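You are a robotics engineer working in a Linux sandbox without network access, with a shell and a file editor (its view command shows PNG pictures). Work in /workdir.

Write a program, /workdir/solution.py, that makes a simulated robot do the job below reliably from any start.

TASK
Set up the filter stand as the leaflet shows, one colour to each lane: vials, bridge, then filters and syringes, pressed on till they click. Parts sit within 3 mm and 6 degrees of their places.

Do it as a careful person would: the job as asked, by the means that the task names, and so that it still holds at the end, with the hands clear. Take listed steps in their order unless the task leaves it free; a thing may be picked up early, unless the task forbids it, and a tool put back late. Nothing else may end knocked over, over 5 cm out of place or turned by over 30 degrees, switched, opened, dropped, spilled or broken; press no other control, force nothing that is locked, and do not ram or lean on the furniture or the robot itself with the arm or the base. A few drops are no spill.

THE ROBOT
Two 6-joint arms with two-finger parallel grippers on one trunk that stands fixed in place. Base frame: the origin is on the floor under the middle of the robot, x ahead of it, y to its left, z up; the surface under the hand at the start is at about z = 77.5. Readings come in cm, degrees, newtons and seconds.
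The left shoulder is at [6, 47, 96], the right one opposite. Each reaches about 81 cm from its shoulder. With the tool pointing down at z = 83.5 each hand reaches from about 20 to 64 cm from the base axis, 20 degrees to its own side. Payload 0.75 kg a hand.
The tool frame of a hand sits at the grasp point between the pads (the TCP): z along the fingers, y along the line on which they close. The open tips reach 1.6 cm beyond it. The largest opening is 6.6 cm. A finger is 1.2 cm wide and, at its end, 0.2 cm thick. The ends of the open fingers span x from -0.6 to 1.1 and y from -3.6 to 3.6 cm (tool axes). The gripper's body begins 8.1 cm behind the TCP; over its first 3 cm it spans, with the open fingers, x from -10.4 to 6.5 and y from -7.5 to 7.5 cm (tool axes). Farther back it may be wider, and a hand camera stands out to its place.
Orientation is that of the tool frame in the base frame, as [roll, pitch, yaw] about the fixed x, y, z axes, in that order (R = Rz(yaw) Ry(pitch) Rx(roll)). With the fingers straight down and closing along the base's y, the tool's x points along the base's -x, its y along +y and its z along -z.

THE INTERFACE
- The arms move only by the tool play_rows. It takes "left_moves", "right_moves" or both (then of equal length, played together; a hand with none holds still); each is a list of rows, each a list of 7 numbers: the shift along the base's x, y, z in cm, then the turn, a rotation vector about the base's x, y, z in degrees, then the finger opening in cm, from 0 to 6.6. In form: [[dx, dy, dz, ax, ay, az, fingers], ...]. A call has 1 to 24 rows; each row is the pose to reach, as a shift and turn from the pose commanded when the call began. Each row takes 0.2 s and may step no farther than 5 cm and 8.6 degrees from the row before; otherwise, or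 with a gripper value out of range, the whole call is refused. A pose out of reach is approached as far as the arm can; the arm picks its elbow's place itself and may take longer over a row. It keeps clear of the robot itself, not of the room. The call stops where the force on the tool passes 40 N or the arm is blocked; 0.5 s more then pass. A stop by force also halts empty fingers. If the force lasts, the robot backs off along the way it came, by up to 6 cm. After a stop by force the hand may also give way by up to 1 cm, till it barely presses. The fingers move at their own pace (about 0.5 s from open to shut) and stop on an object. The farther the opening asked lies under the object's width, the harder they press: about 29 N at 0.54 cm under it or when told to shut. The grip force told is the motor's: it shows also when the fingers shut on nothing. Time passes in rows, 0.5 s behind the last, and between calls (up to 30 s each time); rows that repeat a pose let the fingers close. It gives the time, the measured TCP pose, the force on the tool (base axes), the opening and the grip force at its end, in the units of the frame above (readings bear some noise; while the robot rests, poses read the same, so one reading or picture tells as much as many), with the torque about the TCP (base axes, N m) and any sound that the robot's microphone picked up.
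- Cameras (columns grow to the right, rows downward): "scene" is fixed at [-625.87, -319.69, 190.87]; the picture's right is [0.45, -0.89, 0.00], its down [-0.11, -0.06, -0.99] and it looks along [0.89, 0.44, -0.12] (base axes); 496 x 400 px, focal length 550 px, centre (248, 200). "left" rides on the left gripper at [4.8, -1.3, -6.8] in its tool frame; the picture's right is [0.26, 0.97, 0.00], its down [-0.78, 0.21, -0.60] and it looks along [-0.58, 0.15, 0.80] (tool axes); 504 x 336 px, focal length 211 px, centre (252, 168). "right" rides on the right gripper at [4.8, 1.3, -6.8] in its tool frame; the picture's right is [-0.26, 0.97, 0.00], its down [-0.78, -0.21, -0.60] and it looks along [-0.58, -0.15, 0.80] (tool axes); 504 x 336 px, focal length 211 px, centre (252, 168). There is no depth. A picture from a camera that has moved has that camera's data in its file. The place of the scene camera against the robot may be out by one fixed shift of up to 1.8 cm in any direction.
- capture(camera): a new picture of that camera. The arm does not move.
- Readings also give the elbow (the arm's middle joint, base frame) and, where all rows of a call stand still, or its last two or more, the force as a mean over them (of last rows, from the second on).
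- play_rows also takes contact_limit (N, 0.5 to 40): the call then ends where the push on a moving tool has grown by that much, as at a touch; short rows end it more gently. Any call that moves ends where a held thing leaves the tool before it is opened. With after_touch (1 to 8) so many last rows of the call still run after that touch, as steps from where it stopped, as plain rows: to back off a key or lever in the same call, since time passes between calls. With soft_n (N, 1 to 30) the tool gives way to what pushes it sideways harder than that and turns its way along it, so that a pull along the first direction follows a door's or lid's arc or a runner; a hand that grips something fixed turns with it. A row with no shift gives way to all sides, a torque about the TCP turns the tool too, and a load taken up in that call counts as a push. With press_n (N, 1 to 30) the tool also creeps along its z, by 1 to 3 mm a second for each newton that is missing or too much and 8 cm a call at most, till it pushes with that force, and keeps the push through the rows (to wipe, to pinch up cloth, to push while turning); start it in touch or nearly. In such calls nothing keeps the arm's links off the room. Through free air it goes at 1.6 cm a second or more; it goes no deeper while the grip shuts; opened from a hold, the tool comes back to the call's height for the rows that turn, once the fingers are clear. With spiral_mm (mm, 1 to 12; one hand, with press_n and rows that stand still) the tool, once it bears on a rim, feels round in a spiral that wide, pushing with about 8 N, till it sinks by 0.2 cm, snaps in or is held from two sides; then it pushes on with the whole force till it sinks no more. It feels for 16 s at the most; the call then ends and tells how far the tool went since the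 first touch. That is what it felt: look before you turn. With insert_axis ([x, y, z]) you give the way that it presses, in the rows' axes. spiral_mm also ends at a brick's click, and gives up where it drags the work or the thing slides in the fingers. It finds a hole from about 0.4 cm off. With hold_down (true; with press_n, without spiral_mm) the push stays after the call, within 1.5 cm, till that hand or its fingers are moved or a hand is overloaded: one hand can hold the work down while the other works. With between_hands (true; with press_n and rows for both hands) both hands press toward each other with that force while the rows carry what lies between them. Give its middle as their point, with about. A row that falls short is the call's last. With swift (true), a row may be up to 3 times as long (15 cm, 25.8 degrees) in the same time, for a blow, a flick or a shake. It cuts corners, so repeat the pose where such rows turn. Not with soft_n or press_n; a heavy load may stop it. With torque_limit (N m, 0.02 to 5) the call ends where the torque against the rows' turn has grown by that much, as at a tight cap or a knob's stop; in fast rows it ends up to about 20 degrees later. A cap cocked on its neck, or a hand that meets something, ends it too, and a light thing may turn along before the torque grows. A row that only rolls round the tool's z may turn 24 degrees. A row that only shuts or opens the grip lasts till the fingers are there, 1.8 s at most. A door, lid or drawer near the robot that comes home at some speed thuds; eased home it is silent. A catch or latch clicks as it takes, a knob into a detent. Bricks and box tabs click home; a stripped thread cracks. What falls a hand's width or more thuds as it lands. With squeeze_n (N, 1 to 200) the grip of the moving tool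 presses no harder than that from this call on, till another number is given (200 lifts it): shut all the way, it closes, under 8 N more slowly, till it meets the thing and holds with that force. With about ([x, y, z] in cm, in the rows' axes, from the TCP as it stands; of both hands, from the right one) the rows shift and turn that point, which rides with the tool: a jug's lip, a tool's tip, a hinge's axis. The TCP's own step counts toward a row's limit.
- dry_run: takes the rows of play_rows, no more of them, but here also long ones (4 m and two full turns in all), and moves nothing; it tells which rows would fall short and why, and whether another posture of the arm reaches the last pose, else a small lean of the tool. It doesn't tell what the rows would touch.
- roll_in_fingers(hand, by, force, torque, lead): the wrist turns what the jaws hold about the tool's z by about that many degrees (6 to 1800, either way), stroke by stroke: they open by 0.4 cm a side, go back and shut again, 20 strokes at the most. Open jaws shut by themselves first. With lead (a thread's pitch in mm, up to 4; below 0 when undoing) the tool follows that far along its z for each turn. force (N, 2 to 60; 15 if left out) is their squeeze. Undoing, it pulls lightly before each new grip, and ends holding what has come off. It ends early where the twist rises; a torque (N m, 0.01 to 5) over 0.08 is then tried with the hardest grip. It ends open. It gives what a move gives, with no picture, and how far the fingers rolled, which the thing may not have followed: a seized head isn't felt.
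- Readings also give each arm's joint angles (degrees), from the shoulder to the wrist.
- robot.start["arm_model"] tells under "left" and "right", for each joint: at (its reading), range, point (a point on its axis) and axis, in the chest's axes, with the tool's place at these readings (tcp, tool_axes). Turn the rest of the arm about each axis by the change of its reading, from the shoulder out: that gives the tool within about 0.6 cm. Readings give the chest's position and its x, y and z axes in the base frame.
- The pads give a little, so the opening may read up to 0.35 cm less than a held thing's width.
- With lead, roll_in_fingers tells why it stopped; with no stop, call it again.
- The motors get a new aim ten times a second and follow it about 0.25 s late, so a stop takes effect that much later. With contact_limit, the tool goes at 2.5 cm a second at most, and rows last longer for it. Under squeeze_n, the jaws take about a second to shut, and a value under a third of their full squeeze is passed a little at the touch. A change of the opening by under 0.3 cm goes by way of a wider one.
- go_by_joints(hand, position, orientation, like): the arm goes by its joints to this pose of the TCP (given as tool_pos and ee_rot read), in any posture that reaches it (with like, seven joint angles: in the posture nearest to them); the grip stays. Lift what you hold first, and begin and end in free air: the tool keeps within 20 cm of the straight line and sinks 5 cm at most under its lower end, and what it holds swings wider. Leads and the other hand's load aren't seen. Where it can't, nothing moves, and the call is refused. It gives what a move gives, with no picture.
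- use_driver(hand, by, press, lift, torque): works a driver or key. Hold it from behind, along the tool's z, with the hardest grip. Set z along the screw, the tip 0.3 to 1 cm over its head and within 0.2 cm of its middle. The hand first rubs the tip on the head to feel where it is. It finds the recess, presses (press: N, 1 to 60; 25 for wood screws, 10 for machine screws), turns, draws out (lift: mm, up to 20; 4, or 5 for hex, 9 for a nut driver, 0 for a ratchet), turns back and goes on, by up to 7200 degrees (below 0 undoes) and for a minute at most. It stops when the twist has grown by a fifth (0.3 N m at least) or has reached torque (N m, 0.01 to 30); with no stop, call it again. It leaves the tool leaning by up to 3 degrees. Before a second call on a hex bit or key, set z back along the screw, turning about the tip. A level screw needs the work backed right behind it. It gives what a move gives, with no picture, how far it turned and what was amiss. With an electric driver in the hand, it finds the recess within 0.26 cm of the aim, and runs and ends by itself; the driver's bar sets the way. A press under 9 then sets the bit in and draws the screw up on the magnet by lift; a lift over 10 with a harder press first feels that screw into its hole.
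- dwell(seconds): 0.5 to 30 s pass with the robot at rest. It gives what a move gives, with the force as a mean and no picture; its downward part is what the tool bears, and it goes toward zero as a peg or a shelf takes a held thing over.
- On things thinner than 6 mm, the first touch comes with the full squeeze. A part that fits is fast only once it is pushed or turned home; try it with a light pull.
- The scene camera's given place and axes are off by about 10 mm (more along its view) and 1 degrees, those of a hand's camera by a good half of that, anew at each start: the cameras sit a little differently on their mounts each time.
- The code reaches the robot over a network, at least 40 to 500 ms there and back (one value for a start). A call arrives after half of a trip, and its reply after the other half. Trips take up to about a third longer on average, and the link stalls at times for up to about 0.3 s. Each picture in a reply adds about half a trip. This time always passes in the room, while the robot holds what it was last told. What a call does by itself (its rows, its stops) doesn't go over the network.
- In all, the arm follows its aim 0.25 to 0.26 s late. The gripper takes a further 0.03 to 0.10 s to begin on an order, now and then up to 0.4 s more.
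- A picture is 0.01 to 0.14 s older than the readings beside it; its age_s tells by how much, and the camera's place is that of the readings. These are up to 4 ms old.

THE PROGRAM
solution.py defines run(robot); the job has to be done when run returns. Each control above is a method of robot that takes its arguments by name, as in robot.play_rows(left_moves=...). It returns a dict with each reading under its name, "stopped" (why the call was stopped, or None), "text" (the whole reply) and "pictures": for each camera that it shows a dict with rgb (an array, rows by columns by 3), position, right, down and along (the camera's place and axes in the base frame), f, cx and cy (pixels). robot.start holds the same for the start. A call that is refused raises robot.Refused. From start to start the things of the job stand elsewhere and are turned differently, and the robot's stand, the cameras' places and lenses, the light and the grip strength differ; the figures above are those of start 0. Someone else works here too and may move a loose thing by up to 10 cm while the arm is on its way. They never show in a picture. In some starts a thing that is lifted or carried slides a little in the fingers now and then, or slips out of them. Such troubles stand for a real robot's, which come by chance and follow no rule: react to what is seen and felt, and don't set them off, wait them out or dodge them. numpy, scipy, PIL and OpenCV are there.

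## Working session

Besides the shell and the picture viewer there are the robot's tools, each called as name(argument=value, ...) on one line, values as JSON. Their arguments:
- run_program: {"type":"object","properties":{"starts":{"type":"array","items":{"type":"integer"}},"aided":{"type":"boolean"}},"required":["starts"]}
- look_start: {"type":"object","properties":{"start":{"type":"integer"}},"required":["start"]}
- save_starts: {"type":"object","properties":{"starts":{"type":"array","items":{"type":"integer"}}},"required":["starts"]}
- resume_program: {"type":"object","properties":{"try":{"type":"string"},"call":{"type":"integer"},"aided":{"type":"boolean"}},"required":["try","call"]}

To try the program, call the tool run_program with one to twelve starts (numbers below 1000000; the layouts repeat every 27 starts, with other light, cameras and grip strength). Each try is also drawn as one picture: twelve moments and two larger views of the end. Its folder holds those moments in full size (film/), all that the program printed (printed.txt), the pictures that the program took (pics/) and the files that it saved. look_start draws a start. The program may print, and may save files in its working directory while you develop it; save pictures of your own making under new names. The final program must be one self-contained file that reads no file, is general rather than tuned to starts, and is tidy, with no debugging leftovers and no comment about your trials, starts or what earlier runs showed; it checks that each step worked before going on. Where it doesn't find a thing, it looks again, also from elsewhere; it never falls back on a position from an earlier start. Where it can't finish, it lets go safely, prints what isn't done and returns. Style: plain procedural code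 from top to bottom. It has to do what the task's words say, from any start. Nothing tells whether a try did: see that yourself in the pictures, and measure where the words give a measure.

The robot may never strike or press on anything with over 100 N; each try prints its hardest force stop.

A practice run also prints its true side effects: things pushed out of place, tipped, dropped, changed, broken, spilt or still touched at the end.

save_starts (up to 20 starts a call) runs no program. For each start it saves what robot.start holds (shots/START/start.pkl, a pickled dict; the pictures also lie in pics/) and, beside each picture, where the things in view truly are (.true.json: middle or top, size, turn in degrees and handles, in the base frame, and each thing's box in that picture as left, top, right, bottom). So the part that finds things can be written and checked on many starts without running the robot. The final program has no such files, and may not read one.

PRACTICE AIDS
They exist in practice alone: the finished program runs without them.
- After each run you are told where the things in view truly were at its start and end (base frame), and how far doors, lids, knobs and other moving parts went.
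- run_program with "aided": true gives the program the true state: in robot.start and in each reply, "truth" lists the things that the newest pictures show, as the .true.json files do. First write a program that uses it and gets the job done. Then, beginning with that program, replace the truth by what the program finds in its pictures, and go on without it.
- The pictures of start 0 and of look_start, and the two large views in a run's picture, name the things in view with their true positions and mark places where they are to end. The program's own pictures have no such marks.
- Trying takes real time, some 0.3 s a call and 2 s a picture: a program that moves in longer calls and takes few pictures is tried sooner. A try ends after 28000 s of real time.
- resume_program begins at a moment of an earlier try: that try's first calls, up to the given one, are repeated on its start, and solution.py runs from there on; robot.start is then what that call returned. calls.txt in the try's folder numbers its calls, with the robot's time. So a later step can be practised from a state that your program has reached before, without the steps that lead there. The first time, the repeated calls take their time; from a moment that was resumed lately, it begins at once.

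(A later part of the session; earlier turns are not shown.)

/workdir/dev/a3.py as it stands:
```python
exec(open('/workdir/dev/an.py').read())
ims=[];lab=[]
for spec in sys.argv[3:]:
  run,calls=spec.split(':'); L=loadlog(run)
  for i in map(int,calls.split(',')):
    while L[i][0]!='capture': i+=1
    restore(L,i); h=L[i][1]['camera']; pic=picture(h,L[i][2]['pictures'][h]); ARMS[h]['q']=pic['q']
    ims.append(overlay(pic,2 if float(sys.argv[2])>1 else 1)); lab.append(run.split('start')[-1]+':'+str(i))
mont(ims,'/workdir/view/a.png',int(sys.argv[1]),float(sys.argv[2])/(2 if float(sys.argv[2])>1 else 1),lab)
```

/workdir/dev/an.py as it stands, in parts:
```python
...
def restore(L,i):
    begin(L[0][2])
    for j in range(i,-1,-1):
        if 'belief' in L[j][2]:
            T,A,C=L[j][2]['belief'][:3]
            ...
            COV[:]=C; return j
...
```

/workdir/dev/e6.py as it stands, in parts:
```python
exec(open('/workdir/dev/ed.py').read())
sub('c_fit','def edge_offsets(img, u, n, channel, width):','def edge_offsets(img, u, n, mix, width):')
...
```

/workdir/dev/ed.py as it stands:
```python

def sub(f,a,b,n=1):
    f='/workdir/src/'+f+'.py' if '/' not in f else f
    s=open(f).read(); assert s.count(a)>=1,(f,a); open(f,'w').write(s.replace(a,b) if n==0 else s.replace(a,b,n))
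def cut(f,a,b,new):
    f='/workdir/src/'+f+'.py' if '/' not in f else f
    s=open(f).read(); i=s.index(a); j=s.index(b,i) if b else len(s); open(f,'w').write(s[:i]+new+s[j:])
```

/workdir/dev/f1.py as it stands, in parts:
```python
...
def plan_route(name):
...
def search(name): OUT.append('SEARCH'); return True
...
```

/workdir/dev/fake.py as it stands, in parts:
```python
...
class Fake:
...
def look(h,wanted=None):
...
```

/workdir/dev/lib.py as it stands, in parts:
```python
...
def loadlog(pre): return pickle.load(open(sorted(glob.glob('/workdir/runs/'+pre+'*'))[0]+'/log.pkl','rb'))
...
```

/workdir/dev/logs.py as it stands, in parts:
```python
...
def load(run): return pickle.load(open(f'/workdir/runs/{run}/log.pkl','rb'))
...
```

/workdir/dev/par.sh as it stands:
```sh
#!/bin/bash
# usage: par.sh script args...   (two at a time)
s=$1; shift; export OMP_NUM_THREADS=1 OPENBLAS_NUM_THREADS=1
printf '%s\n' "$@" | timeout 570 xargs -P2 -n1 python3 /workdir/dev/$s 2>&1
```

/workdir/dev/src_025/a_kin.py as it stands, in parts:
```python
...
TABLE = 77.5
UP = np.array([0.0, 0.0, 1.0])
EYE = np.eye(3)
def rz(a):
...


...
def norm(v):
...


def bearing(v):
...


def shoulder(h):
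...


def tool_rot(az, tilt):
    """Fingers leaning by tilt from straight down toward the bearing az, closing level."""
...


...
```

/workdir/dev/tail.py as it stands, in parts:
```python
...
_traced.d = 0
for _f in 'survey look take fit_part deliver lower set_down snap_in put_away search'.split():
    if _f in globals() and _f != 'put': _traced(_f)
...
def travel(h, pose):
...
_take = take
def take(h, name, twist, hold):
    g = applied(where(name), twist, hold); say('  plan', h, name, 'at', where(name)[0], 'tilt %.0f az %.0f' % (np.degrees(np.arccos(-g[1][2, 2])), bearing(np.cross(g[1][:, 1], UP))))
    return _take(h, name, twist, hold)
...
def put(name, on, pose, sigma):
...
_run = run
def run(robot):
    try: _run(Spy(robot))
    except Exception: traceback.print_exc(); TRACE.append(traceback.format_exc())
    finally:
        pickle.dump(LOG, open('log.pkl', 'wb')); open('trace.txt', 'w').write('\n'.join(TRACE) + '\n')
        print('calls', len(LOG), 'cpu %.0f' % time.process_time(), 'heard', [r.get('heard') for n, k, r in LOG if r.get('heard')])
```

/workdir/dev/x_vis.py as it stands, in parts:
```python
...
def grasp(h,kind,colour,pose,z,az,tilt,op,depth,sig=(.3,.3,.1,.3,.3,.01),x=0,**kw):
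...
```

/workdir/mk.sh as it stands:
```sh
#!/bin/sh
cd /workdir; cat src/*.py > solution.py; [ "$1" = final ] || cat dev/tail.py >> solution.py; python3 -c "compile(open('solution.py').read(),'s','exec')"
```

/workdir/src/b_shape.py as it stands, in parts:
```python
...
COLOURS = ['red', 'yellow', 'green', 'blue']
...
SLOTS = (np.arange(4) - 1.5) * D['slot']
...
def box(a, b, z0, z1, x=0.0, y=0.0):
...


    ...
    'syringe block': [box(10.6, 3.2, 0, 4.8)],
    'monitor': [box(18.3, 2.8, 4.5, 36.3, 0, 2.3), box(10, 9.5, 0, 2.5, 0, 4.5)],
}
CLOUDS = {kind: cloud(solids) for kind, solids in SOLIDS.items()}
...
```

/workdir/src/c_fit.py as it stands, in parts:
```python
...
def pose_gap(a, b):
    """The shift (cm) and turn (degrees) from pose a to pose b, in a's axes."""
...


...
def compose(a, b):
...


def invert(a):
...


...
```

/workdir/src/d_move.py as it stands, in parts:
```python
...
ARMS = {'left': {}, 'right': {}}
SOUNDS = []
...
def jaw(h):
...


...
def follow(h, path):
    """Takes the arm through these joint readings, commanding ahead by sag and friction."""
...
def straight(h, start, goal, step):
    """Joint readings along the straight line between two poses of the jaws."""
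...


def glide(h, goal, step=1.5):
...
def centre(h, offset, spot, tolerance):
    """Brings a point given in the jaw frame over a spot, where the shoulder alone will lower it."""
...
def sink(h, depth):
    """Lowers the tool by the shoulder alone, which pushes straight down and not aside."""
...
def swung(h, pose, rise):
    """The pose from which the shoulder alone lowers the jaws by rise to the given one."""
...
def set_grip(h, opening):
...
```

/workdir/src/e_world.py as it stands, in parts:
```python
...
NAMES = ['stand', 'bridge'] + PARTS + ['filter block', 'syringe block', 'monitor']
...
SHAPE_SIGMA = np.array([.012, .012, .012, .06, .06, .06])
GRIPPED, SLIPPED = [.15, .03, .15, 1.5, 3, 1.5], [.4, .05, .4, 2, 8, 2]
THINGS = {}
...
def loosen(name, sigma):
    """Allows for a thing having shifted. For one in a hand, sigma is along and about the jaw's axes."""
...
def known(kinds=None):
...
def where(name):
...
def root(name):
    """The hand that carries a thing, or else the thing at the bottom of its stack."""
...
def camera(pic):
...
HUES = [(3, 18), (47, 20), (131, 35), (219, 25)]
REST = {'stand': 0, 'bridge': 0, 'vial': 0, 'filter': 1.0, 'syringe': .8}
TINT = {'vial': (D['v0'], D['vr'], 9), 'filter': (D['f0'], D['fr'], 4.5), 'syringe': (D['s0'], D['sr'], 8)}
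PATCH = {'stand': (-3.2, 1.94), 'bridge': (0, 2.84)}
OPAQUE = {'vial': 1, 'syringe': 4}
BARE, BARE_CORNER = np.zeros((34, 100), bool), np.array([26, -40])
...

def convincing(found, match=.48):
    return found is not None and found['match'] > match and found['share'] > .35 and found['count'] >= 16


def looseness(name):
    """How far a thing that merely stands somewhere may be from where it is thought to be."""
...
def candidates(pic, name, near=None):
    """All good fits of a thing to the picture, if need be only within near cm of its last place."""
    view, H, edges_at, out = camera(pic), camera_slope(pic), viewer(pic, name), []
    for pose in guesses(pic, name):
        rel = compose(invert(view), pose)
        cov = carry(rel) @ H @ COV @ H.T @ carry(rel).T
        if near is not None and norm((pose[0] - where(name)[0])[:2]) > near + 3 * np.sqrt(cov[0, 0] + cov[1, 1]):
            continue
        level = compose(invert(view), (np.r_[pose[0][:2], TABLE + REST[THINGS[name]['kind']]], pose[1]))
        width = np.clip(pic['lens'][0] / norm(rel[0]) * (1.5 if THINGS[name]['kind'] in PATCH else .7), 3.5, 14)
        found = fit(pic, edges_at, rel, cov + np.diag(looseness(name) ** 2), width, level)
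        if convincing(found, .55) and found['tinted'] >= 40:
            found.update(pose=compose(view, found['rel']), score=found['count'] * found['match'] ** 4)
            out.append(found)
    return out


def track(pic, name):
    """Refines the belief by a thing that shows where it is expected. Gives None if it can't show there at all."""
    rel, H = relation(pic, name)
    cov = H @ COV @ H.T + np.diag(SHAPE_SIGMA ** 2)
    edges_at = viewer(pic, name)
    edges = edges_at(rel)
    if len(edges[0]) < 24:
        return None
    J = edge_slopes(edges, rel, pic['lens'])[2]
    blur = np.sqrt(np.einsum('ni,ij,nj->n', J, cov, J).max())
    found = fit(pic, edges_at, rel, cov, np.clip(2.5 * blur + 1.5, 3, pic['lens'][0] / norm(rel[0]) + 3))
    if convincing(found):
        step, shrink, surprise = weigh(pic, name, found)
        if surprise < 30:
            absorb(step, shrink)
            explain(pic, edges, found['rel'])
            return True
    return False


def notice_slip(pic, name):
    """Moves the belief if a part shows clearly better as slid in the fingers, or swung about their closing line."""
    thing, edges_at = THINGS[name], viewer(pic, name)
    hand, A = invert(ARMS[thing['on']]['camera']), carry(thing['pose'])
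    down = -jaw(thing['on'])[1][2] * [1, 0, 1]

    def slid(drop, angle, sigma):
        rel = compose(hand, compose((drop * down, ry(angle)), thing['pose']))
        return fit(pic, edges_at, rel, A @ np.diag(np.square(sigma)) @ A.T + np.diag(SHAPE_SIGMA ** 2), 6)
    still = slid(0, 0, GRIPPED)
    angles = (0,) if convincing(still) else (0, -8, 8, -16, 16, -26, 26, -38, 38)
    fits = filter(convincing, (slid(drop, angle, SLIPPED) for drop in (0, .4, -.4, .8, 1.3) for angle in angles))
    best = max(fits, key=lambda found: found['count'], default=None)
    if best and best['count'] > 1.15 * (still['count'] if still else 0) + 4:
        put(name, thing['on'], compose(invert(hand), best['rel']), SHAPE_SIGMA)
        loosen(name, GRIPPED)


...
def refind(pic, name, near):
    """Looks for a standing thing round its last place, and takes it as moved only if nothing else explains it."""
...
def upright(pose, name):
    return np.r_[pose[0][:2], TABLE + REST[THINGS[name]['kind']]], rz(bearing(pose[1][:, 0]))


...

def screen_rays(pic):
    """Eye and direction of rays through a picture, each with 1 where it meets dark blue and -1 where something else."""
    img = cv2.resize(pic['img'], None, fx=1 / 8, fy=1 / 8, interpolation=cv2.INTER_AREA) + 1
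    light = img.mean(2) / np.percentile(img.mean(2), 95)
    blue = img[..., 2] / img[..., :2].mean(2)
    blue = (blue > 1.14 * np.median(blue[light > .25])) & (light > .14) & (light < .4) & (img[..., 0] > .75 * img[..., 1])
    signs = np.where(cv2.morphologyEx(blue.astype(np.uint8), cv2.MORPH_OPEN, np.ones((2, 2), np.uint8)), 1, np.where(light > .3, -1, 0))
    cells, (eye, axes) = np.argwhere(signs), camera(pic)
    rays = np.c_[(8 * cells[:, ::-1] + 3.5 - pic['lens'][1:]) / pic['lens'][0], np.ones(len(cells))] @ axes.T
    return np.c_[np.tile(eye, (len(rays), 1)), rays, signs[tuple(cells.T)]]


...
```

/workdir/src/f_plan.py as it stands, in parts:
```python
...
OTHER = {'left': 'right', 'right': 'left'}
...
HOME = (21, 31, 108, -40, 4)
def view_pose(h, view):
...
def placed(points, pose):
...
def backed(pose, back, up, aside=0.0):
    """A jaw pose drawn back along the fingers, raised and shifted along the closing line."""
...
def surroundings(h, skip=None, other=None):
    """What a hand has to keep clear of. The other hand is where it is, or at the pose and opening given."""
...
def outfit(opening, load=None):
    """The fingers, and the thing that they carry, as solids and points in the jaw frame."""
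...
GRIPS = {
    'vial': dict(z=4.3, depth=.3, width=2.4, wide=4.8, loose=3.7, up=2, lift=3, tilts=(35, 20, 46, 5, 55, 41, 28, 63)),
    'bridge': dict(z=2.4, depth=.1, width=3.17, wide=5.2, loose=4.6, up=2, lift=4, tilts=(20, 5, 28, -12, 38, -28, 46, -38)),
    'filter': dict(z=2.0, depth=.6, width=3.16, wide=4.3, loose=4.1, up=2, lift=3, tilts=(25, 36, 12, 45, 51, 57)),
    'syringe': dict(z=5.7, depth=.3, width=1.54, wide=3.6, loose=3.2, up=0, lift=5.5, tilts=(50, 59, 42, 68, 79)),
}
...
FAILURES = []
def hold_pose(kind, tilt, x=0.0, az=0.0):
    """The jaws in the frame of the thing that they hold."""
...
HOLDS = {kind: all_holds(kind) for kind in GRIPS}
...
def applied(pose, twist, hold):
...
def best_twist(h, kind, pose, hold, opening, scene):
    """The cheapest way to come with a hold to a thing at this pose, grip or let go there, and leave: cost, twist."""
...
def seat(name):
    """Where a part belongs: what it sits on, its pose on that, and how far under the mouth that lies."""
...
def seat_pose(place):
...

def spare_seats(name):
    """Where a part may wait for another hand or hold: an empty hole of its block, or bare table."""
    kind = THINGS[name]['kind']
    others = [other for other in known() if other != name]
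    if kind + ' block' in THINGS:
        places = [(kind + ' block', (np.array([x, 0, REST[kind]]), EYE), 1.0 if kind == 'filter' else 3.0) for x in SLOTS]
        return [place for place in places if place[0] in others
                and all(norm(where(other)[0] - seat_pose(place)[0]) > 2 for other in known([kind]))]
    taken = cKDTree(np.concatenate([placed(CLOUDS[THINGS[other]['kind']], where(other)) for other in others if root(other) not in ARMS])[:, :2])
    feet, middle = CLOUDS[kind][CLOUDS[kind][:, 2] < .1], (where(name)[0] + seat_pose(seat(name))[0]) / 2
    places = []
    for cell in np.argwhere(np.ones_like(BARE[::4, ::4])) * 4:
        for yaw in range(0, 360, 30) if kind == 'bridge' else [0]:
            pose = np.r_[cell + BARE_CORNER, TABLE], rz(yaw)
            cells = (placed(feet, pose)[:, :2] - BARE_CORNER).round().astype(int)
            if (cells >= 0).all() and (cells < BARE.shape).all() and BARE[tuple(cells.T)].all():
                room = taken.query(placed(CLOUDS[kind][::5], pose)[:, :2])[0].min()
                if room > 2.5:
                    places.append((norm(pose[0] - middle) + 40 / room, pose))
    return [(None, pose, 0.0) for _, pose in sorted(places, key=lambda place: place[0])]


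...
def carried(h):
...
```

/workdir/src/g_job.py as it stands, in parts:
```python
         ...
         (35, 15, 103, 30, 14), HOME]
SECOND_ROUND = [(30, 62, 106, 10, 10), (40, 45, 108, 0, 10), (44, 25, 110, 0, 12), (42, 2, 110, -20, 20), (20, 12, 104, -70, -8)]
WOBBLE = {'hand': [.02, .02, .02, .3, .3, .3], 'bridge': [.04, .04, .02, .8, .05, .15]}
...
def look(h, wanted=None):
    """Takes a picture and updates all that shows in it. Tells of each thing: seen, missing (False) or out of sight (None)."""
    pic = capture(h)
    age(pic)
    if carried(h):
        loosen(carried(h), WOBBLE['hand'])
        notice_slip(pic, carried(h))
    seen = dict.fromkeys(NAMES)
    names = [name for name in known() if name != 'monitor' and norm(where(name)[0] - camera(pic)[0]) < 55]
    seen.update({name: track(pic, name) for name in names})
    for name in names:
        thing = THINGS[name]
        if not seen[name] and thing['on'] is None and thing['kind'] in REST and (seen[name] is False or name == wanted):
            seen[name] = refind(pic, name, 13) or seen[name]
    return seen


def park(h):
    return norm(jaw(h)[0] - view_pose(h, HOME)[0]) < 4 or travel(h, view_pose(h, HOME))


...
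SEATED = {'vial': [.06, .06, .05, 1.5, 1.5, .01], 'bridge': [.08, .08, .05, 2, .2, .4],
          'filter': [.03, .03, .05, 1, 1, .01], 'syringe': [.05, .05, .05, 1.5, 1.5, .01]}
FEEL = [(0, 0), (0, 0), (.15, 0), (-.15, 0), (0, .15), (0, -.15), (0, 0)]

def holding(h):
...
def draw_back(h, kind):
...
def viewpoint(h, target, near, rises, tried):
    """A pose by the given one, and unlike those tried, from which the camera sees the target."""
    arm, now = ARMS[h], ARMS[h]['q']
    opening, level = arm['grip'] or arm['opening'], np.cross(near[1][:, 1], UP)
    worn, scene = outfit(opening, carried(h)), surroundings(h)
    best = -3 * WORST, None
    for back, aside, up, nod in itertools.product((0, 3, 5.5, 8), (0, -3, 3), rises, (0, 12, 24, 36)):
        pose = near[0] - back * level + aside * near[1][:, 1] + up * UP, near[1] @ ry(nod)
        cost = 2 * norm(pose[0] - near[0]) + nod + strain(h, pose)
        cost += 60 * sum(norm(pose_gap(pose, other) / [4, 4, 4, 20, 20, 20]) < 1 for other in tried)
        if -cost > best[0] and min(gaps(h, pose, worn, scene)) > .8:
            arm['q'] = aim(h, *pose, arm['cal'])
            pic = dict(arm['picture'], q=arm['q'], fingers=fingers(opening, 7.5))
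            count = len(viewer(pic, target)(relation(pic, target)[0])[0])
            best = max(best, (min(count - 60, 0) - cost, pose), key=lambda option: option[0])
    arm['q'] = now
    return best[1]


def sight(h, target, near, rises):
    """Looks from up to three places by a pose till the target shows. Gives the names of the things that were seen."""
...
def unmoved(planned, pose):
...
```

```bash
cd /workdir && grep -h " put [a-z]* " runs/027_*/trace.txt | head -5; cat > dev/d13.py <<'EOF'
exec(open('/workdir/dev/an.py').read())
tag=sys.argv[1]; L=loadlog(tag); out=[]; pos={}
for i,(k,kw,r) in enumerate(L[:420]):
    by={}
    for x in r.get('truth',[]):
        if x['name'] not in ('collecting vial','disc filter','sample syringe'): by.setdefault(x['name'],[]).append(x)
    for n,xs in by.items():
        if len(xs)>1 or n=='port bridge' and i>100: continue
        c=np.array(xs[0]['centre'])
        if n in pos and norm(c-pos[n][0])>.3: out.append((pos[n][1],i,n,np.round(c-pos[n][0],1).tolist()))
        pos[n]=c,i
    if i<33:
        pass
# parts: compare truth at the end of the survey with truth at take
first={}
for i,(k,kw,r) in enumerate(L[:420]):
    if k=='capture' and 'belief' in r:
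        restore(L,i)
        for n in known(TINT):
            if THINGS[n]['on'] is None:
                p=where(n)[0]
                if n in first and norm((p-first[n])[:2])>1: out.append((i,n,np.round(p-first[n],1).tolist()))
                first[n]=p
print(tag,out[:8])
EOF
dev/par.sh d13.py $(ls runs|grep '^02[57]')
```

```text
025_start55 []
025_start56 [(72, 'blue vial', [-18.8, -27.9, 0.1])]
025_start58 []
025_start60 []
025_start73 []
027_start109 [(264, 321, 'monitor', [-0.5, -5.8, 0.0]), (322, 358, 'monitor', [-0.1, -0.4, 0.0])]
027_start112 []
027_start114 []
027_start115 []
027_start116 [(150, 'blue vial', [-21.4, -17.8, 0.1])]
027_start118 [(408, 409, 'syringe block', [0.0, -4.4, 0.0]), (416, 'red syringe', [0.6, -4.3, -0.0]), (416, 'yellow syringe', [0.2, -4.4, -0.0])]
027_start119 [(131, 'yellow vial', [-3.2, -25.4, 0.1]), (205, 'red vial', [3.1, -3.6, 0.1])]
027_start121 []
027_start122 [(174, 'green vial', [-0.5, -22.7, 0.0]), (262, 'yellow vial', [6.5, -31.0, 0.1])]
027_start127 [(129, 'red vial', [-31.2, 5.4, 0.1])]
027_start131 [(269, 286, 'monitor', [-1.1, -4.9, 0.0]), (286, 287, 'monitor', [-0.2, -1.3, 0.0]), (288, 289, 'monitor', [-0.1, -0.4, 0.0])]
027_start134 [(406, 'red syringe', [0.2, 10.4, -0.0])]
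```

```bash
cd /workdir && s(){ grep -v "plan_route\|best_order" runs/027_start$1/trace.txt | awk -v a=$2 -v b=$3 '$1>=a && $1<=b' | sed 's/  */ /g; s/look right/lr/; s/look left/ll/' | cut -c1-150| tr '\n' '|'; echo; echo; }; s 118 372 420; s 134 395 410;  python3 dev/a3.py 3 1 027_start118:407,410,416 027_start119:345,347,349
```

```text
372 ll blue syringe -> gs! fb sb|378 take -> True|378 fit_part left blue syringe|379 ll stand -> bf rs ys gs! bs! fb sb|381 ll blue syringe -> rs ys gs bs! fb sb|383 ll stand -> bf rs ys gs! bs fb sb|385 ll blue syringe -> rs ys gs bs! fb sb|387 ll stand -> bf rs ys gs! bs! fb sb|389 ll blue syringe -> rs ys gs! bs! fb sb|391 ll stand -> bf rs ys gs! bs! fb sb|393 ll blue syringe -> rs ys gs bs! fb sb|395 ll stand -> bf rs ys gs! bs! fb sb|397 ll blue syringe -> rs ys gs bs! fb sb|399 ll stand -> bf rs ys gs! bs! fb sb|401 ll blue syringe -> rs ys gs bs! fb sb|403 ll stand -> bf rs ys gs! bs! fb sb|405 ll blue syringe -> rs ys gs bs! fb sb|406 fit_part -> False|406 put_away left blue syringe|406 fit_part left blue syringe|407 ll syringe block -> bs fb sb|409 ll blue syringe -> gs! bs!|411 ll syringe block -> bs fb sb!|413 ll syringe block -> ys! gs! bs!|415 ll syringe block -> rs ys gs! bs sb!|416 search syringe block|419 lr syringe block -> fb|

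403 set_down -> True|405 lr red syringe -> s rv rf! rs ys gs sb|406 fit_part -> True|406 deliver -> None|406 deliver red syringe|407 take left red syringe|408 ll red syringe -> s b rv yv rf! yf rs ys gs sb|410 ll red syringe -> s b! rv yv yf! gf rs ys gs sb|
```

View /workdir/view/a.png

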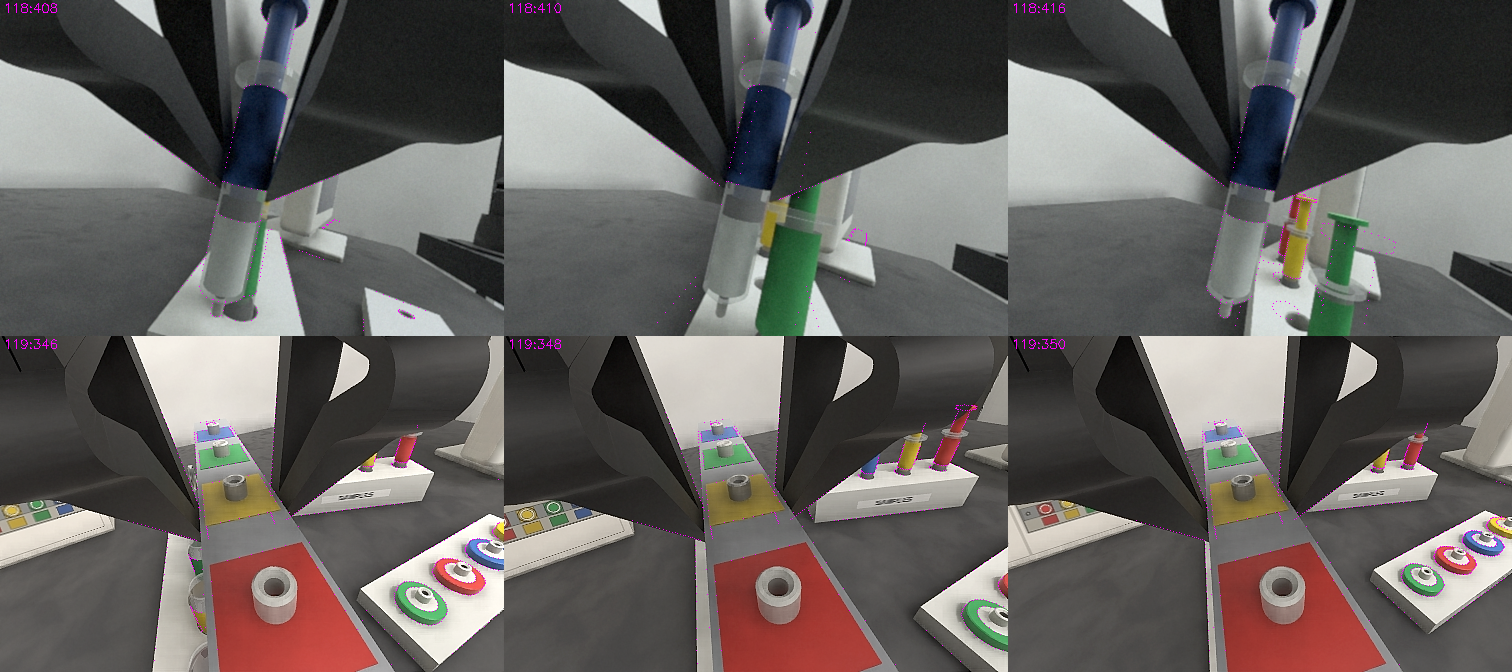

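```bash
cd /workdir && cat > dev/d14.py <<'EOF'
exec(open('/workdir/dev/an.py').read())
tag=sys.argv[1]; L=loadlog(tag); out=[]
for kind in ('collecting vial','disc filter','sample syringe','port bridge','filter stand'):
    P=[]
    lim={'collecting vial':38,'port bridge':100}.get(kind,140)
    for i,(k,kw,r) in enumerate(L[:lim]):
        for x in r.get('truth',[]):
            if x['name']==kind:
                c=np.array(x['centre'])
                if all(norm(c-p)>.5 for p,_ in P): P.append((c,i))
    if len(P)>(4 if kind.split()[1] in TINT else 1): out.append((kind,[(np.round(p,1).tolist(),i) for p,i in P]))
print(tag,out)
EOF
dev/par.sh d14.py $(ls runs|grep '^02[2357]') | cut -c1-300; ls runs/027_start112; cat runs/027_start112/printed.txt | cut -c1-600
```

```text
022_start33 []
022_start37 []
023_start29 []
023_start27 []
023_start31 []
023_start34 []
023_start35 []
023_start38 []
023_start40 []
023_start45 []
023_start49 []
023_start51 []
025_start55 []
025_start58 []
025_start56 []
025_start60 []
025_start73 []
027_start109 []
027_start112 []
027_start114 []
027_start115 []
027_start116 []
027_start118 []
027_start119 []
027_start121 []
027_start122 []
027_start127 []
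027_start131 []
027_start134 []
calls.txt
film
film.png
log.pkl
pics
printed.txt
solution.py
trace.txt
Not fitted: green syringe, blue syringe
calls 980 cpu 80 heard ['snap', 'snap', 'snap', 'snap', 'snap, pop', 'snap, pop', 'snap', 'snap']
```

```bash
cd /workdir && python3 dev/an.py 027_start131 160-177 | cut -c1-170; python3 dev/an.py 027_start119 521-544 | cut -c1-170; cat dev/f1.py; sed -n 1,200p dev/fake.py | head -90
```

```text
160 r 4 dq [0. 0. 0. 0. 0. 0.] F [1. 2. -9.] op 3.17 | est [-0.06 -0.05 3.19] tilt 0.7 true [-0.1 0. 3. ] t0 
161 capture
162 r 3 dq [0.01 -0.11 -0.31 -0.05 -0.21 0.03] F [-8. -8. -7.] op 3.17 | est [0.12 0.07 3.51] tilt 0.2 true [0.1 0.1 3.4] t1 
163 r 3 dq [0.02 -0.07 0.41 0.06 -0.15 0.02] F [-4. -2. -6.] op 3.17 | est [0.02 0.03 3.35] tilt 0.4 true [0. 0.1 3.2] t0 
164 r 3 dq [0.01 0.11 -0.41 -0.07 0.38 -0. ] F [-1. -2. 1.] op 3.17 | est [0.03 0.03 3.44] tilt 0.4 true [0. 0.1 3.3] t0 
165 r 3 dq [-0. -0.09 0.67 0.02 -0.73 -0.04] F [-0. 0. 0.] op 3.17 | est [0.05 0.03 3.19] tilt 0.3 true [0. 0.1 3.1] t0 
166 r 3 dq [0.01 0.06 -0.17 -0.02 0.25 0.04] F [-10. -9. -2.] op 3.17 | est [0.02 0.02 3.21] tilt 0.4 true [0. 0.1 3.1] t0 
167 r 4 dq [-0.11 -0.28 -0.68 -0.05 0.79 -0.07] F [5. 6. -7.] op 3.17 | est [0.12 -0.06 3.85] tilt 0.3 true [0.1 0. 3.7] t0 
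168 r 4 dq [-4.25 -0.11 -1.65 0.89 2.99 -3.3 ] F [-1. -0. -9.] op 3.17 | est [2.78 -3.28 4.81] tilt 0.6 true [2.8 -3.2 4.7] t0 
169 capture
170 r 7 dq [4.29 0.24 2.16 -0.76 -3.51 3.35] F [-3. -3. 1.] op 3.17 | est [0.05 -0. 3.45] tilt 0.3 true [0. 0. 3.3] t0 
171 capture
172 r 3 dq [0.05 0.06 -0.66 0.01 0.34 -0.01] F [-13. -13. -5.] op 3.17 | est [0.1 0.12 3.77] tilt 0.2 true [0.1 0.1 3.7] t1 
173 r 4 dq [0.04 0.38 0.4 -0.15 -0.37 -0. ] F [-4. -4. 1.] op 3.17 | est [0.06 0.05 3.14] tilt 0.5 true [0. 0.1 3. ] t0 
174 r 3 dq [-0.05 0.27 0.07 0.14 0.09 -0.08] F [-11. -12. -3.] op 3.17 | est [-0.01 -0.01 2.81] tilt 0.8 true [0. 0. 2.6] t1 
175 r 3 dq [0. 0.03 0.55 -0.06 -0.52 -0.01] F [5. 4. 3.] op 3.17 | est [-0.01 -0.06 2.48] tilt 0.9 true [-0.1 0. 2.2] t1 
176 r 9 dq [-0.1 0. 4.86 0.79 -5.71 -1.58] F [0. 1. 0.] op 3.17 | est [0.08 -0.01 0.06] tilt 0.2 true [0. 0. 0.] t0 
177 r 4 dq [0. 0.13 -0.46 -0.03 0.62 -0.02] F [-11. -10. -3.] op 4.67 | est [0.03 -0.03 0.14] tilt 0.1 true [0. 0. 0.] t0 
521 r 7 dq [0. 0. 0. 0. 0. 0.] F [17. 17. 0.] op 3.16 | est [0.13 -0.17 3.79] tilt 0.2 true [0.2 -0.2 3.7] t0 
522 capture
523 r 3 dq [0.17 -0.23 1.32 0.1 -1.27 0.07] F [-0. -1. -4.] op 3.16 | est [0.01 -0. 3.34] tilt 0.3 true [0. 0.1 3.2] t0 
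524 r 3 dq [-0.01 0.23 -0.25 0.04 0.33 -0.21] F [-0. 0. -1.] op 3.16 | est [-0.04 -0.04 3.2 ] tilt 0.4 true [0. 0. 3.] t0 
525 r 3 dq [0.06 -0.11 0.36 -0.01 -0.24 0.1 ] F [3. 3. -3.] op 3.16 | est [-0.1 -0.02 3.12] tilt 0.4 true [-0.1 0. 2.9] t1 
526 r 3 dq [-0.14 0.16 -0.87 0.1 0.36 -0.28] F [-8. -8. -6.] op 3.16 | est [0.09 0.03 3.43] tilt 0.2 true [0.1 0.1 3.3] t0 
527 r 3 dq [-0.02 -0.17 1.23 0.05 -0.77 0.17] F [-14. -15. -4.] op 3.16 | est [-0.01 -0.08 2.92] tilt 0.3 true [0. 0. 2.7] t1 
528 r 3 dq [0.01 0.03 -0.04 -0. 0.01 0. ] F [1. 1. 0.] op 3.16 | est [-0.01 -0.07 2.91] tilt 0.3 true [0. 0. 2.7] t1 
529 r 3 dq [0.06 0.31 -0.43 -0.08 0.44 0.05] F [-17. -18. -5.] op 3.16 | est [-0.07 -0.09 2.81] tilt 0.6 true [0. 0. 2.6] t1 
530 r 3 dq [0.01 0.06 -0.1 -0. 0.04 0.01] F [-5. -4. -1.] op 3.16 | est [-0.07 -0.07 2.8 ] tilt 0.6 true [0. 0. 2.6] t1 
531 r 4 dq [-0.11 -0.98 0.18 0.28 0.37 -0.18] F [0. 1. -8.] op 3.16 | est [-0.12 -0.13 3.69] tilt 0.1 true [-0.1 -0.1 3.4] t1 
532 r 5 dq [ 5.07 1.61 -3.14 -11.18 -3.35 6.05] F [-14. -19. -3.] op 3.16 | est [0.57 2.74 6.34] tilt 12.0 true [0.3 2.8 3.8] t11 
533 capture
534 r 7 dq [-5.1 -2.03 3.77 10.9 2.81 -6.11] F [16. 17. -0.] op 3.16 | est [0. -0.16 3.83] tilt 0.2 true [0. -0.2 3.7] t0 
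535 capture
536 r 3 dq [0.12 0.02 -0.75 -0.01 0.2 0.18] F [7. 9. 2.] op 3.16 | est [0.04 0.05 4.27] tilt 0.7 true [0.1 0.1 4.2] t1 
537 r 3 dq [0.03 -0.13 0.26 -0.02 -0.48 0.06] F [10. 12. 2.] op 3.16 | est [0.09 0.15 4.31] tilt 1.1 true [0.1 0.2 4.1] t1 
538 r 4 dq [-0.09 0.59 0.37 0.13 -0.22 -0.12] F [-4. -4. -1.] op 3.16 | est [0.03 0.03 3.43] tilt 0.3 true [0.1 0.1 3.3] t0 
539 r 3 dq [0.01 0.09 -0.12 -0.05 0.11 0.01] F [-7. -6. -0.] op 3.16 | est [0.03 0.02 3.4 ] tilt 0.2 true [0.1 0.1 3.2] t0 
540 r 3 dq [0.01 0.3 0.44 -0.12 0.01 0.05] F [-16. -18. -4.] op 3.16 | est [-0.09 -0.17 2.82] tilt 0.6 true [0. -0.1 2.6] t1 
541 r 3 dq [0.01 0.03 -0.02 -0. -0.01 0.01] F [-2. -3. 2.] op 3.16 | est [-0.09 -0.16 2.8 ] tilt 0.6 true [0. -0.1 2.6] t1 
542 r 3 dq [-0.02 0.44 -0.12 0.21 -0.09 -0.09] F [-17. -18. -4.] op 3.16 | est [-0.12 -0.1 2.36] tilt 0.8 true [-0.1 0. 2. ] t1 
543 r 9 dq [0.08 -0.86 6.32 -0.51 -6.56 1.27] F [18. 18. -1.] op 3.16 | est [-0.04 -0.08 0.09] tilt 0.5 true [0. -0.1 0. ] t0 
544 r 4 dq [-0. 0.05 -0.68 0.07 0.55 -0.04] F [-10. -9. -3.] op 4.56 | est [-0. -0.02 0.39] tilt 0.6 true [0. 0. 0.] t0 
exec(open('/workdir/dev/fake.py').read())
_d=deliver; _pr=plan_route; REC=[]; OUT=[]
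def plan_route(name):
    r=_pr(name); REC.append(r); return r
def deliver(name):
    n=len(FAILURES); _d(name); r=REC[-1]; w=name.split()
    OUT.append('%s:%s%.0f%s%s'%(''.join(v[0] for v in w),(r[1] or '-')[0].upper(),r[0],'' if r[4][0]==seat(name)[0] else '>','!'*(len(FAILURES)-n)))
def search(name): OUT.append('SEARCH'); return True
def survey(): pass
def begin_(s): pass
for s in [int(a) for a in sys.argv[1:]] or sorted(LAY):
    setup(s); t0=time.time(); OUT.clear(); FAILURES.clear()
    for h in ARMS: look(h)
    _b=begin; begin=begin_; run(ROBOT['it']); begin=_b
    print(s,' '.join(OUT),'cpu %.0f t %.0f calls %d'%(time.time()-t0,ROBOT['it'].t,ROBOT['it'].calls),flush=True)
exec(open('/workdir/dev/lib.py').read())
LAY=pickle.load(open('/workdir/dev/lay.pkl','rb'))
START=pickle.load(open('/workdir/shots/0/start.pkl','rb'))
class Fake:
    class Refused(Exception): pass
    def __init__(s):
        s.start=START; s.cmd={h:joints(h,*read_pose(START,h)) for h in ARMS}; s.q={h:v.copy() for h,v in s.cmd.items()}; s.op={h:6.6 for h in ARMS}; s.t=0; s.calls=0; s.pics=0; s.trace=[]
    def reply(s,heard=None):
        r=dict(stopped=None,text='',heard=heard)
        for h in ARMS:
            p,R=chain(h,s.q[h])[:2]; r[h+'_tool_pos']=p; r[h+'_ee_rot']=Rot.from_matrix(R).as_euler('xyz',degrees=True); r[h+'_opening']=s.op[h]
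        return r
    def go(s,h,q):
        s.cmd[h]=q; sag,band=friction(h,q); s.q[h]=np.clip(s.q[h],q+sag-band,q+sag+band); s.trace.append((h,s.q[h].copy()))
    def go_by_joints(s,hand,position,orientation,like):
        s.go(hand,joints(hand,np.array(position),Rot.from_euler('xyz',orientation,degrees=True).as_matrix())); s.t+=1; return s.reply()
    def play_rows(s,**kw):
        heard=None; s.calls+=1
        for h in ARMS:
            rows=kw.get(h+'_moves')
            if rows:
                p,R=chain(h,s.cmd[h])[:2]; last=np.zeros(7); s.t+=.5+.2*len(rows)+.3
                for r in rows:
                    r=np.array(r); assert norm(r[:3]-last[:3])<=5 and norm(unturn(turn(r[3:6])@turn(last[3:6]).T))<=8.6,(r,last); last=r
                    s.go(h,joints(h,p+r[:3],turn(r[3:6])@R))
                P=chain(h,s.q[h])[0]; s.op[h]=r[6]
                near=[n for n in known() if THINGS[n]['kind'] in GRIPS]
                n=carried(h) or min(near,key=lambda n:norm(placed(CLOUDS[THINGS[n]['kind']],where(n))-P).min() if 0 else np.linalg.norm(placed(CLOUDS[THINGS[n]['kind']],where(n))-P,axis=1).min())
                if r[6]==0: s.op[h]=GRIPS[THINGS[n]['kind']]['width']
                if carried(h) and THINGS[n]['kind'] in('filter','syringe') and THINGS[seat(n)[0]]['on']:
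                    g=compose(true_pose(h,s.q[h],ARMS[h]['cal']),THINGS[n]['pose'])[0]-seat_pose(seat(n))[0]
                    if norm(g[:2])<.25 and g[2]<.1: heard='snap'
        return s.reply(heard)
def look(h,wanted=None):
    ROBOT['it'].pics+=1; ROBOT['it'].t+=.5
    ARMS[h]['picture']=dict(hand=h,lens=np.array([211,252,168.]),q=ARMS[h]['q'])
    return {n: n in known() or None for n in NAMES}
def setup(s):
    ROBOT['it']=Fake(); begin(START); BARE[:]=True
    for n,p in LAY[s].items(): put(n,None,p,np.zeros(6))
    for h,arm in ARMS.items():
        follow(h, eased(h, [arm['q'], aim(h, *view_pose(h, HOME), arm['cal'])])); synchronise(h)
```

```bash
cd /workdir && cp -r src dev/src_036 && cat > /tmp/e.py <<'EOF'
exec(open('/workdir/dev/ed.py').read())
sub('c_fit','.15, 4','.15, 3.5')
# perception
sub('e_world','''def convincing(found, match=.48):
    return found is not None and found['match'] > match and found['share'] > .35 and found['count'] >= 16''','''def convincing(found, match=FAIR):
    return found is not None and found['match'] > match and found['share'] > .7 * match and found['count'] >= 14''')
sub('e_world','''OPAQUE = {''','''FAINT, FAIR, CLEAR = .38, .48, .55
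OPAQUE = {''')
sub('e_world',"convincing(found, .55)","convincing(found, CLEAR)")
sub('e_world',"def track(pic, name):","def track(pic, name, match=FAIR):")
sub('e_world',"    if convincing(found):\n        step","    if convincing(found, match):\n        step")
sub('e_world','''    fits = filter(convincing, (slid(drop, angle, SLIPPED) for drop in (0, .4, -.4, .8, 1.3) for angle in angles))
    best = max(fits, key=lambda found: found['count'], default=None)
''','''    fits = [slid(drop, angle, SLIPPED) for drop in (0, .4, -.4, .8, 1.3) for angle in angles]
    best = max((found for found in fits if convincing(found, FAINT)), key=lambda found: found['count'], default=None)
''')
sub('e_world','''def screen_rays(pic):''','''def follow_block(kind, before, seen):
    """Where parts have moved and their block is gone from its place, it has taken the unseen ones along."""
    names = [name for name in known([kind, kind + ' block']) if THINGS[name]['on'] is None]
    shown = [name for name in names if seen[name]]
    old, new = np.array([before[name] for name in shown]), np.array([where(name)[0] for name in shown])
    if shown and not seen[kind + ' block'] and norm(new - old) > 1.5:
        R = rz(bearing(new[-1] - new[0]) - bearing(old[-1] - old[0]))
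        for name in set(names) - set(shown):
            pose = new.mean(0) + R @ (where(name)[0] - old.mean(0)), R @ where(name)[1]
            put(name, None, upright(pose, name), looseness(name) * [.12, .12, 1, 1, 1, .2])


def screen_rays(pic):''')
sub('e_world',"REST = {'stand': 0, 'bridge': 0, 'vial': 0, 'filter': 1.0, 'syringe': .8}","REST = {'stand': 0, 'bridge': 0, 'vial': 0, 'filter': 1.0, 'syringe': .8}")
sub('e_world',"    return np.r_[pose[0][:2], TABLE + REST[THINGS[name]['kind']]], rz(","    return np.r_[pose[0][:2], TABLE + REST.get(THINGS[name]['kind'], 0)], rz(")
sub('b_shape',"'monitor': [box(18.3, 2.8, 4.5, 36.3, 0, 2.3), box(10, 9.5, 0, 2.5, 0, 4.5)]","'monitor': [box(18.3, 3.2, 4.5, 36.3, 0, .5), box(10, 9.8, 0, 2.5, 0, 2.8)]")
# job
cut('g_job','    seen = dict.fromkeys(NAMES)','def park','''    seen, before = dict.fromkeys(NAMES), {name: where(name)[0] for name in known()}
    names = [name for name in known() if name != 'monitor' and norm(before[name] - camera(pic)[0]) < 55]
    seen.update({name: track(pic, name) for name in names})
    for name in names:
        thing = THINGS[name]
        if seen[name] is False or (name == wanted and not seen[name]):
            seen[name] = (thing['on'] is None and thing['kind'] in REST and refind(pic, name, 13)) or track(pic, name, FAINT)
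    for kind in ('filter', 'syringe'):
        follow_block(kind, before, seen)
    return seen


''')
sub('g_job','(42, 2, 110, -20, 20)','(39, 7, 108, -25, 20)')
sub('g_job','(0, -3, 3), rises','(0, -3, 3, -7, 7), rises')
cut('g_job','def take(','def run(','''def grasp(h, name, twist, hold):
    """Shuts the fingers on a thing with this hold, after two looks at it. Gives its pose in them, or None."""
    kind = THINGS[name]['kind']
    grip, planned = GRIPS[kind], applied(where(name), twist, hold)
    ARMS[h]['grip'] = grip['wide']
    if name not in sight(h, name, backed(planned, 3, 0), (6, 9)) and THINGS[name]['on'] is None:
        search(name)
        return None
    goal = applied(where(name), twist, hold)
    if not unmoved(planned, goal) or not travel(h, backed(goal, 4, grip['up'])) or look(h, name)[name] is False:
        return None
    goal = applied(where(name), twist, hold)
    if not unmoved(planned, goal):
        return None
    near, above = backed(goal, 1, .3 + grip['up'] / 6), backed(goal, 0, .25)
    if follow(h, straight(h, jaw(h), near, 1) + straight(h, near, above, .4)):
        centre(h, np.zeros(3), goal[0], .12)
        for _ in range(3):
            if jaw(h)[0][2] - goal[0][2] > .1:
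                sink(h, min(.6, jaw(h)[0][2] - goal[0][2]))
        pose = compose(invert(jaw(h)), where(name))
        set_grip(h, 0)
        if abs(ARMS[h]['opening'] - grip['width']) < .55:
            pose[0][1] -= (pose[0] + pose[1] @ twist @ (hold[0] + hold[1] @ [.25, 0, grip['depth']]))[1]
            return pose
        set_grip(h, grip['wide'])
    draw_back(h, kind)
    return None


def take(h, name, twist, hold):
    pose = grasp(h, name, twist, hold)
    if pose is not None:
        put(name, h, pose, SHAPE_SIGMA)
        loosen(name, GRIPPED)
        glide(h, backed(jaw(h), 0, GRIPS[THINGS[name]['kind']]['lift']), .8)
    return pose is not None


def lower(h, name, mouth, depth):
    """Lowers a part into a mouth in small steps, till it snaps in or is so deep in it. Gives False if it sticks."""
    lag, snaps = 0, SOUNDS.count('snap')
    for _ in range(18):
        if where(name)[0][2] > mouth[2] + .1 and lag < .4:
            centre(h, THINGS[name]['pose'][0], mouth, .07)
        z = where(name)[0][2]
        step = np.clip(z - mouth[2] - .2, .25, .6)
        if not sink(h, step):
            return False
        height = where(name)[0][2] - mouth[2]
        fall = z - mouth[2] - height
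        lag = 0 if height > 0 and fall > .7 * step else max(0, lag + step - fall)
        if SOUNDS.count('snap') > snaps or height < -depth:
            return True
        if lag > (1.1 if depth > 1 or height > .3 else .8):
            break
    return False


def snap_in(h, name, spot, dip):
    snaps = SOUNDS.count('snap')
    lower(h, name, spot + dip * UP, dip + .6)
    return SOUNDS.count('snap') > snaps


def set_down(h, name, spot, dip, pose):
    """Lowers a part that doesn't snap into its seat, and on till it stands."""
    if dip and not lower(h, name, spot + dip * UP, .35):
        return False
    glide(h, backed(pose, 0, .15), .3)
    for _ in range(3):
        if where(name)[0][2] - spot[2] > .12:
            sink(h, .2)
    return where(name)[0][2] - spot[2] < .35


def let_go(h, name, place):
    kind, pose = THINGS[name]['kind'], where(name)
    set_grip(h, GRIPS[kind]['loose'])
    if place[0] == seat(name)[0]:
        put(name, *place[:2], SEATED[kind])
    else:
        put(name, None, upright(pose, name), looseness(name) * [.06, .06, 1, 1, 1, .1])
    if kind in SNAPPING:
        loosen('bridge', WOBBLE['bridge'])
    draw_back(h, kind)


def fit_part(h, name, place, offsets):
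    """Carries the part in the hand to a seat and fits it there. Gives False if it is still held, or lost."""
    kind, (parent, _, dip) = THINGS[name]['kind'], place
    snapping = kind in SNAPPING and parent == seat(name)[0]
    level = .15 if snapping else dip
    for offset in offsets:
        twist = best_twist(h, kind, seat_pose(place), invert(THINGS[name]['pose']), GRIPS[kind]['loose'], surroundings(h))[1]
        if twist is None or not holding(h):
            return False

        def jaws(rise):
            return backed(applied(seat_pose(place), twist, invert(THINGS[name]['pose'])), 0, rise)

        def hover():
            return swung(h, jaws(level), dip + .8 - level)
        planned = hover()
        seen = sight(h, parent, planned, (4, 8) if kind == 'vial' else (1.5, 4)) if parent else set()
        if parent and not seen & {parent, THINGS[parent]['on'], root(parent)}:
            if not holding(h) or not search(root(parent)) or not unmoved(planned, hover()) or not travel(h, jaws(dip + 3)):
                continue
        if not holding(h) or not unmoved(planned, hover()) or not (parent or travel(h, jaws(4))):
            continue
        above = backed(hover(), 0, 1)
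        follow(h, straight(h, jaw(h), above, 1.5) + straight(h, above, hover(), .4))
        if not holding(h) or not (look(h, name)[name] or name in seen) or not unmoved(planned, hover()):
            continue
        if norm(pose_gap(jaw(h), hover()) / [.6, .6, .6, 1.2, 1.2, 1.2]) > 1:
            glide(h, hover(), .4)
            look(h, name)
        shift = rz(bearing(jaw(h)[1][:, 1])) @ np.r_[offset, 0]
        spot = seat_pose(place)[0] + shift
        seated = snap_in(h, name, spot, dip) if snapping else set_down(h, name, spot, dip, (jaws(0)[0] + shift, jaws(0)[1]))
        if seated and holding(h):
            let_go(h, name, place)
            return True
        glide(h, jaws(dip + 1.3), .5)
    return False


def lay_down(h, name):
    """The last resort: lowers whatever the hand holds till it meets bare table, and opens."""
    for spot in bare_spots(name)[:12] if holding(h) else []:
        R = tool_rot(bearing(spot[0] - shoulder(h)), 0)
        low = (outfit(ARMS[h]['opening'], name)[1] @ R[2]).min()
        if travel(h, (spot[0] + (3 - low) * UP, R)):
            glide(h, (spot[0] + (.1 - low) * UP, R), .4)
            break
    THINGS[name].update(on=None, pose=None)
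    set_grip(h, GRIPS[THINGS[name]['kind']]['wide'])
    glide(h, backed(jaw(h), 0, 6))


def put_away(h, name):
    """Frees the hand of a part that wouldn't go to its seat."""
    kind, scene = THINGS[name]['kind'], surroundings(h)
    places = (place for place in spare_seats(name)[:80]
              if best_twist(h, kind, seat_pose(place), invert(THINGS[name]['pose']), GRIPS[kind]['loose'], scene)[1] is not None)
    if not any(holding(h) and fit_part(h, name, place, FEEL[:3]) for place in itertools.islice(places, 2)):
        lay_down(h, name)


def confirm(h, name):
    """Looks whether a part that was let go is where it should be. If it shows nowhere, it counts as lost."""
    if name in known() and not look(h, name)[name] and name not in sight(h, name, jaw(h), (2, 5)) and not search(name):
        THINGS[name].update(on=None, pose=None)


def open_joints():
    """How many of the fitted filters and syringes haven't clicked home, or have popped loose since."""
    fitted = [name for name in known(SNAPPING) if THINGS[name]['on'] == seat(name)[0]]
    return len(fitted) - SOUNDS.count('snap') + SOUNDS.count('pop')


def press_again(name):
    """Grips a fitted part and presses it down till a joint clicks."""
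    kind, options = THINGS[name]['kind'], []
    for h in ARMS:
        scene = surroundings(h, name, (view_pose(OTHER[h], HOME), 6.6))
        for hold in [hold_pose(kind, tilt) for tilt in (57, 64, 51, 70)]:
            cost, twist = best_twist(h, kind, where(name), hold, GRIPS[kind]['wide'], scene)
            options.append((cost + .5 * len(options), h, twist, hold))
    cost, h, twist, hold = min(options, key=lambda option: option[0])
    if twist is not None and park(OTHER[h]) and grasp(h, name, twist, hold) is not None:
        for _ in range(4):
            if open_joints() > 0:
                sink(h, .2)
        let_go(h, name, seat(name))


def mend(colours):
    """A filter may pop loose as its syringe clicks in. Presses the parts of these lanes again till all joints hold."""
    for kind, colour in itertools.product(('filter', 'filter', 'syringe', 'filter'), colours):
        if open_joints() > 0 and colour + ' ' + kind not in unfinished(kind):
            press_again(colour + ' ' + kind)


def deliver(name):
    """One carry of a part toward its seat."""
    cost, h, twist, k, place = plan_route(name)
    taken, joints_open = False, open_joints()
    if h is not None:
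        park(OTHER[h])
        taken = take(h, name, twist, HOLDS[THINGS[name]['kind']][k][1])
    if not taken or not fit_part(h, name, place, FEEL):
        FAILURES.append((name, h, k))
    if carried(h) and taken:
        put_away(h, name)
    if taken:
        confirm(h, name)
    if open_joints() > joints_open:
        mend(name.split()[:1])


def unfinished(kind):
    return [name for name in NAMES if THINGS[name]['kind'] == kind and THINGS[name]['on'] != seat(name)[0]]


def failures(name):
    return sum(failure[0] == name for failure in FAILURES)


''')
sub('g_job','''    for h in ARMS:
        park(h)
    left = [name for kind in GRIPS for name in unfinished(kind)]
    print('Not fitted: ' + ', '.join(left) if left else 'The filter stand is set up.')''','''    mend(COLOURS)
    for h in ARMS:
        park(h)
    left = [name for kind in GRIPS for name in unfinished(kind)] + ['a joint that popped loose'] * (open_joints() > 0)
    print('Not fitted: ' + ', '.join(left) if left else 'The filter stand is set up.')''')
sub('g_job','FEEL = [','SNAPPING = (\'filter\', \'syringe\')\nFEEL = [')
sub('g_job',"(0, -.15), (0, 0)]","(0, -.15)]")
cut('f_plan','def spare_seats','def plan_route','''def bare_spots(name):
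    """Poses at which a part would stand on bare table, the handiest first."""
    kind = THINGS[name]['kind']
    others = [other for other in known() if other != name and root(other) not in ARMS]
    taken = cKDTree(np.concatenate([placed(CLOUDS[THINGS[other]['kind']], where(other)) for other in others])[:, :2])
    feet, middle = CLOUDS[kind][CLOUDS[kind][:, 2] < .1], (where(name)[0] + where('stand')[0]) / 2
    spots = []
    for cell in np.argwhere(np.ones_like(BARE[::4, ::4])) * 4:
        for yaw in range(0, 360, 30) if kind == 'bridge' else [0]:
            pose = np.r_[cell + BARE_CORNER, TABLE], rz(yaw)
            cells = (placed(feet, pose)[:, :2] - BARE_CORNER).round().astype(int)
            if (cells >= 0).all() and (cells < BARE.shape).all() and BARE[tuple(cells.T)].all():
                room = taken.query(placed(CLOUDS[kind][::5], pose)[:, :2])[0].min()
                if room > 2.5:
                    spots.append((norm(pose[0] - middle) + 40 / room, pose))
    return [pose for _, pose in sorted(spots, key=lambda spot: spot[0])]


def spare_seats(name):
    """Where a part may wait for another hand or hold: an empty hole of its block, or bare table."""
    kind = THINGS[name]['kind']
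    if kind + ' block' not in THINGS:
        return [(None, pose, 0.0) for pose in bare_spots(name)]
    places = [(kind + ' block', (np.array([x, 0, REST[kind]]), EYE), 1.0 if kind == 'filter' else 3.0) for x in SLOTS]
    return [place for place in places if place[0] in known()
            and all(norm(where(other)[0] - seat_pose(place)[0]) > 2 for other in known([kind]) if other != name)]


''')
sub('/workdir/dev/tail.py',"put_away search'","put_away search press_again lay_down'")
sub('/workdir/dev/fake.py',"if norm(g[:2])<.25 and g[2]<.1: heard='snap'","if norm(g[:2])<.25 and g[2]<.1 and n not in s.snapped: heard='snap'; s.snapped.add(n)")
sub('/workdir/dev/fake.py',"s.trace=[]","s.trace=[]; s.snapped=set()")
sub('/workdir/dev/fake.py',"ROBOT['it']=Fake();","ROBOT['it']=Fake(); SOUNDS.clear();")
EOF
python3 /tmp/e.py && ./mk.sh && python3 -c "
import pickle; L=pickle.load(open('/workdir/dev/lay.pkl','rb')); print(sorted(L), list(L[1]))" && dev/par.sh f1.py 1 23 4 10
```

```text
[0, 1, 2, 3, 4, 6, 7, 8, 9, 10, 11, 13, 15, 16, 17, 18, 19, 20, 21, 22, 24, 25, 26] ['stand', 'bridge', 'red vial', 'yellow vial', 'green vial', 'blue vial', 'red filter', 'yellow filter', 'green filter', 'blue filter', 'red syringe', 'yellow syringe', 'green syringe', 'blue syringe', 'filter block', 'syringe block']
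Traceback (most recent call last):
  File "/workdir/dev/f1.py", line 12, in <module>
    setup(s); t0=time.time(); OUT.clear(); FAILURES.clear()
    ~~~~~^^^
  File "<string>", line 40, in setup
KeyError: 23
The filter stand is set up.
4 rv:L0 gv:L0 yv:L0 bv:L1 b:L0 rf:R1 yf:R3 bf:R8 gf:R5 bs:R23 gs:R2 ys:R1 rs:R1 cpu 23 t 534 calls 224
The filter stand is set up.
1 bv:R1 gv:L3 rv:R6 yv:L3 b:L12> b:R3 bf:R0 gf:R1 yf:R1 rf:R2 rs:R1 ys:R1 bs:R1 gs:R7 cpu 26 t 583 calls 244
The filter stand is set up.
10 gv:L0 bv:L1 rv:L1 yv:L1 b:L0 bf:L0 rf:L0 gf:L1 yf:L1 gs:L1 bs:L1 ys:L6 rs:R11> rs:L1 cpu 19 t 601 calls 251
```

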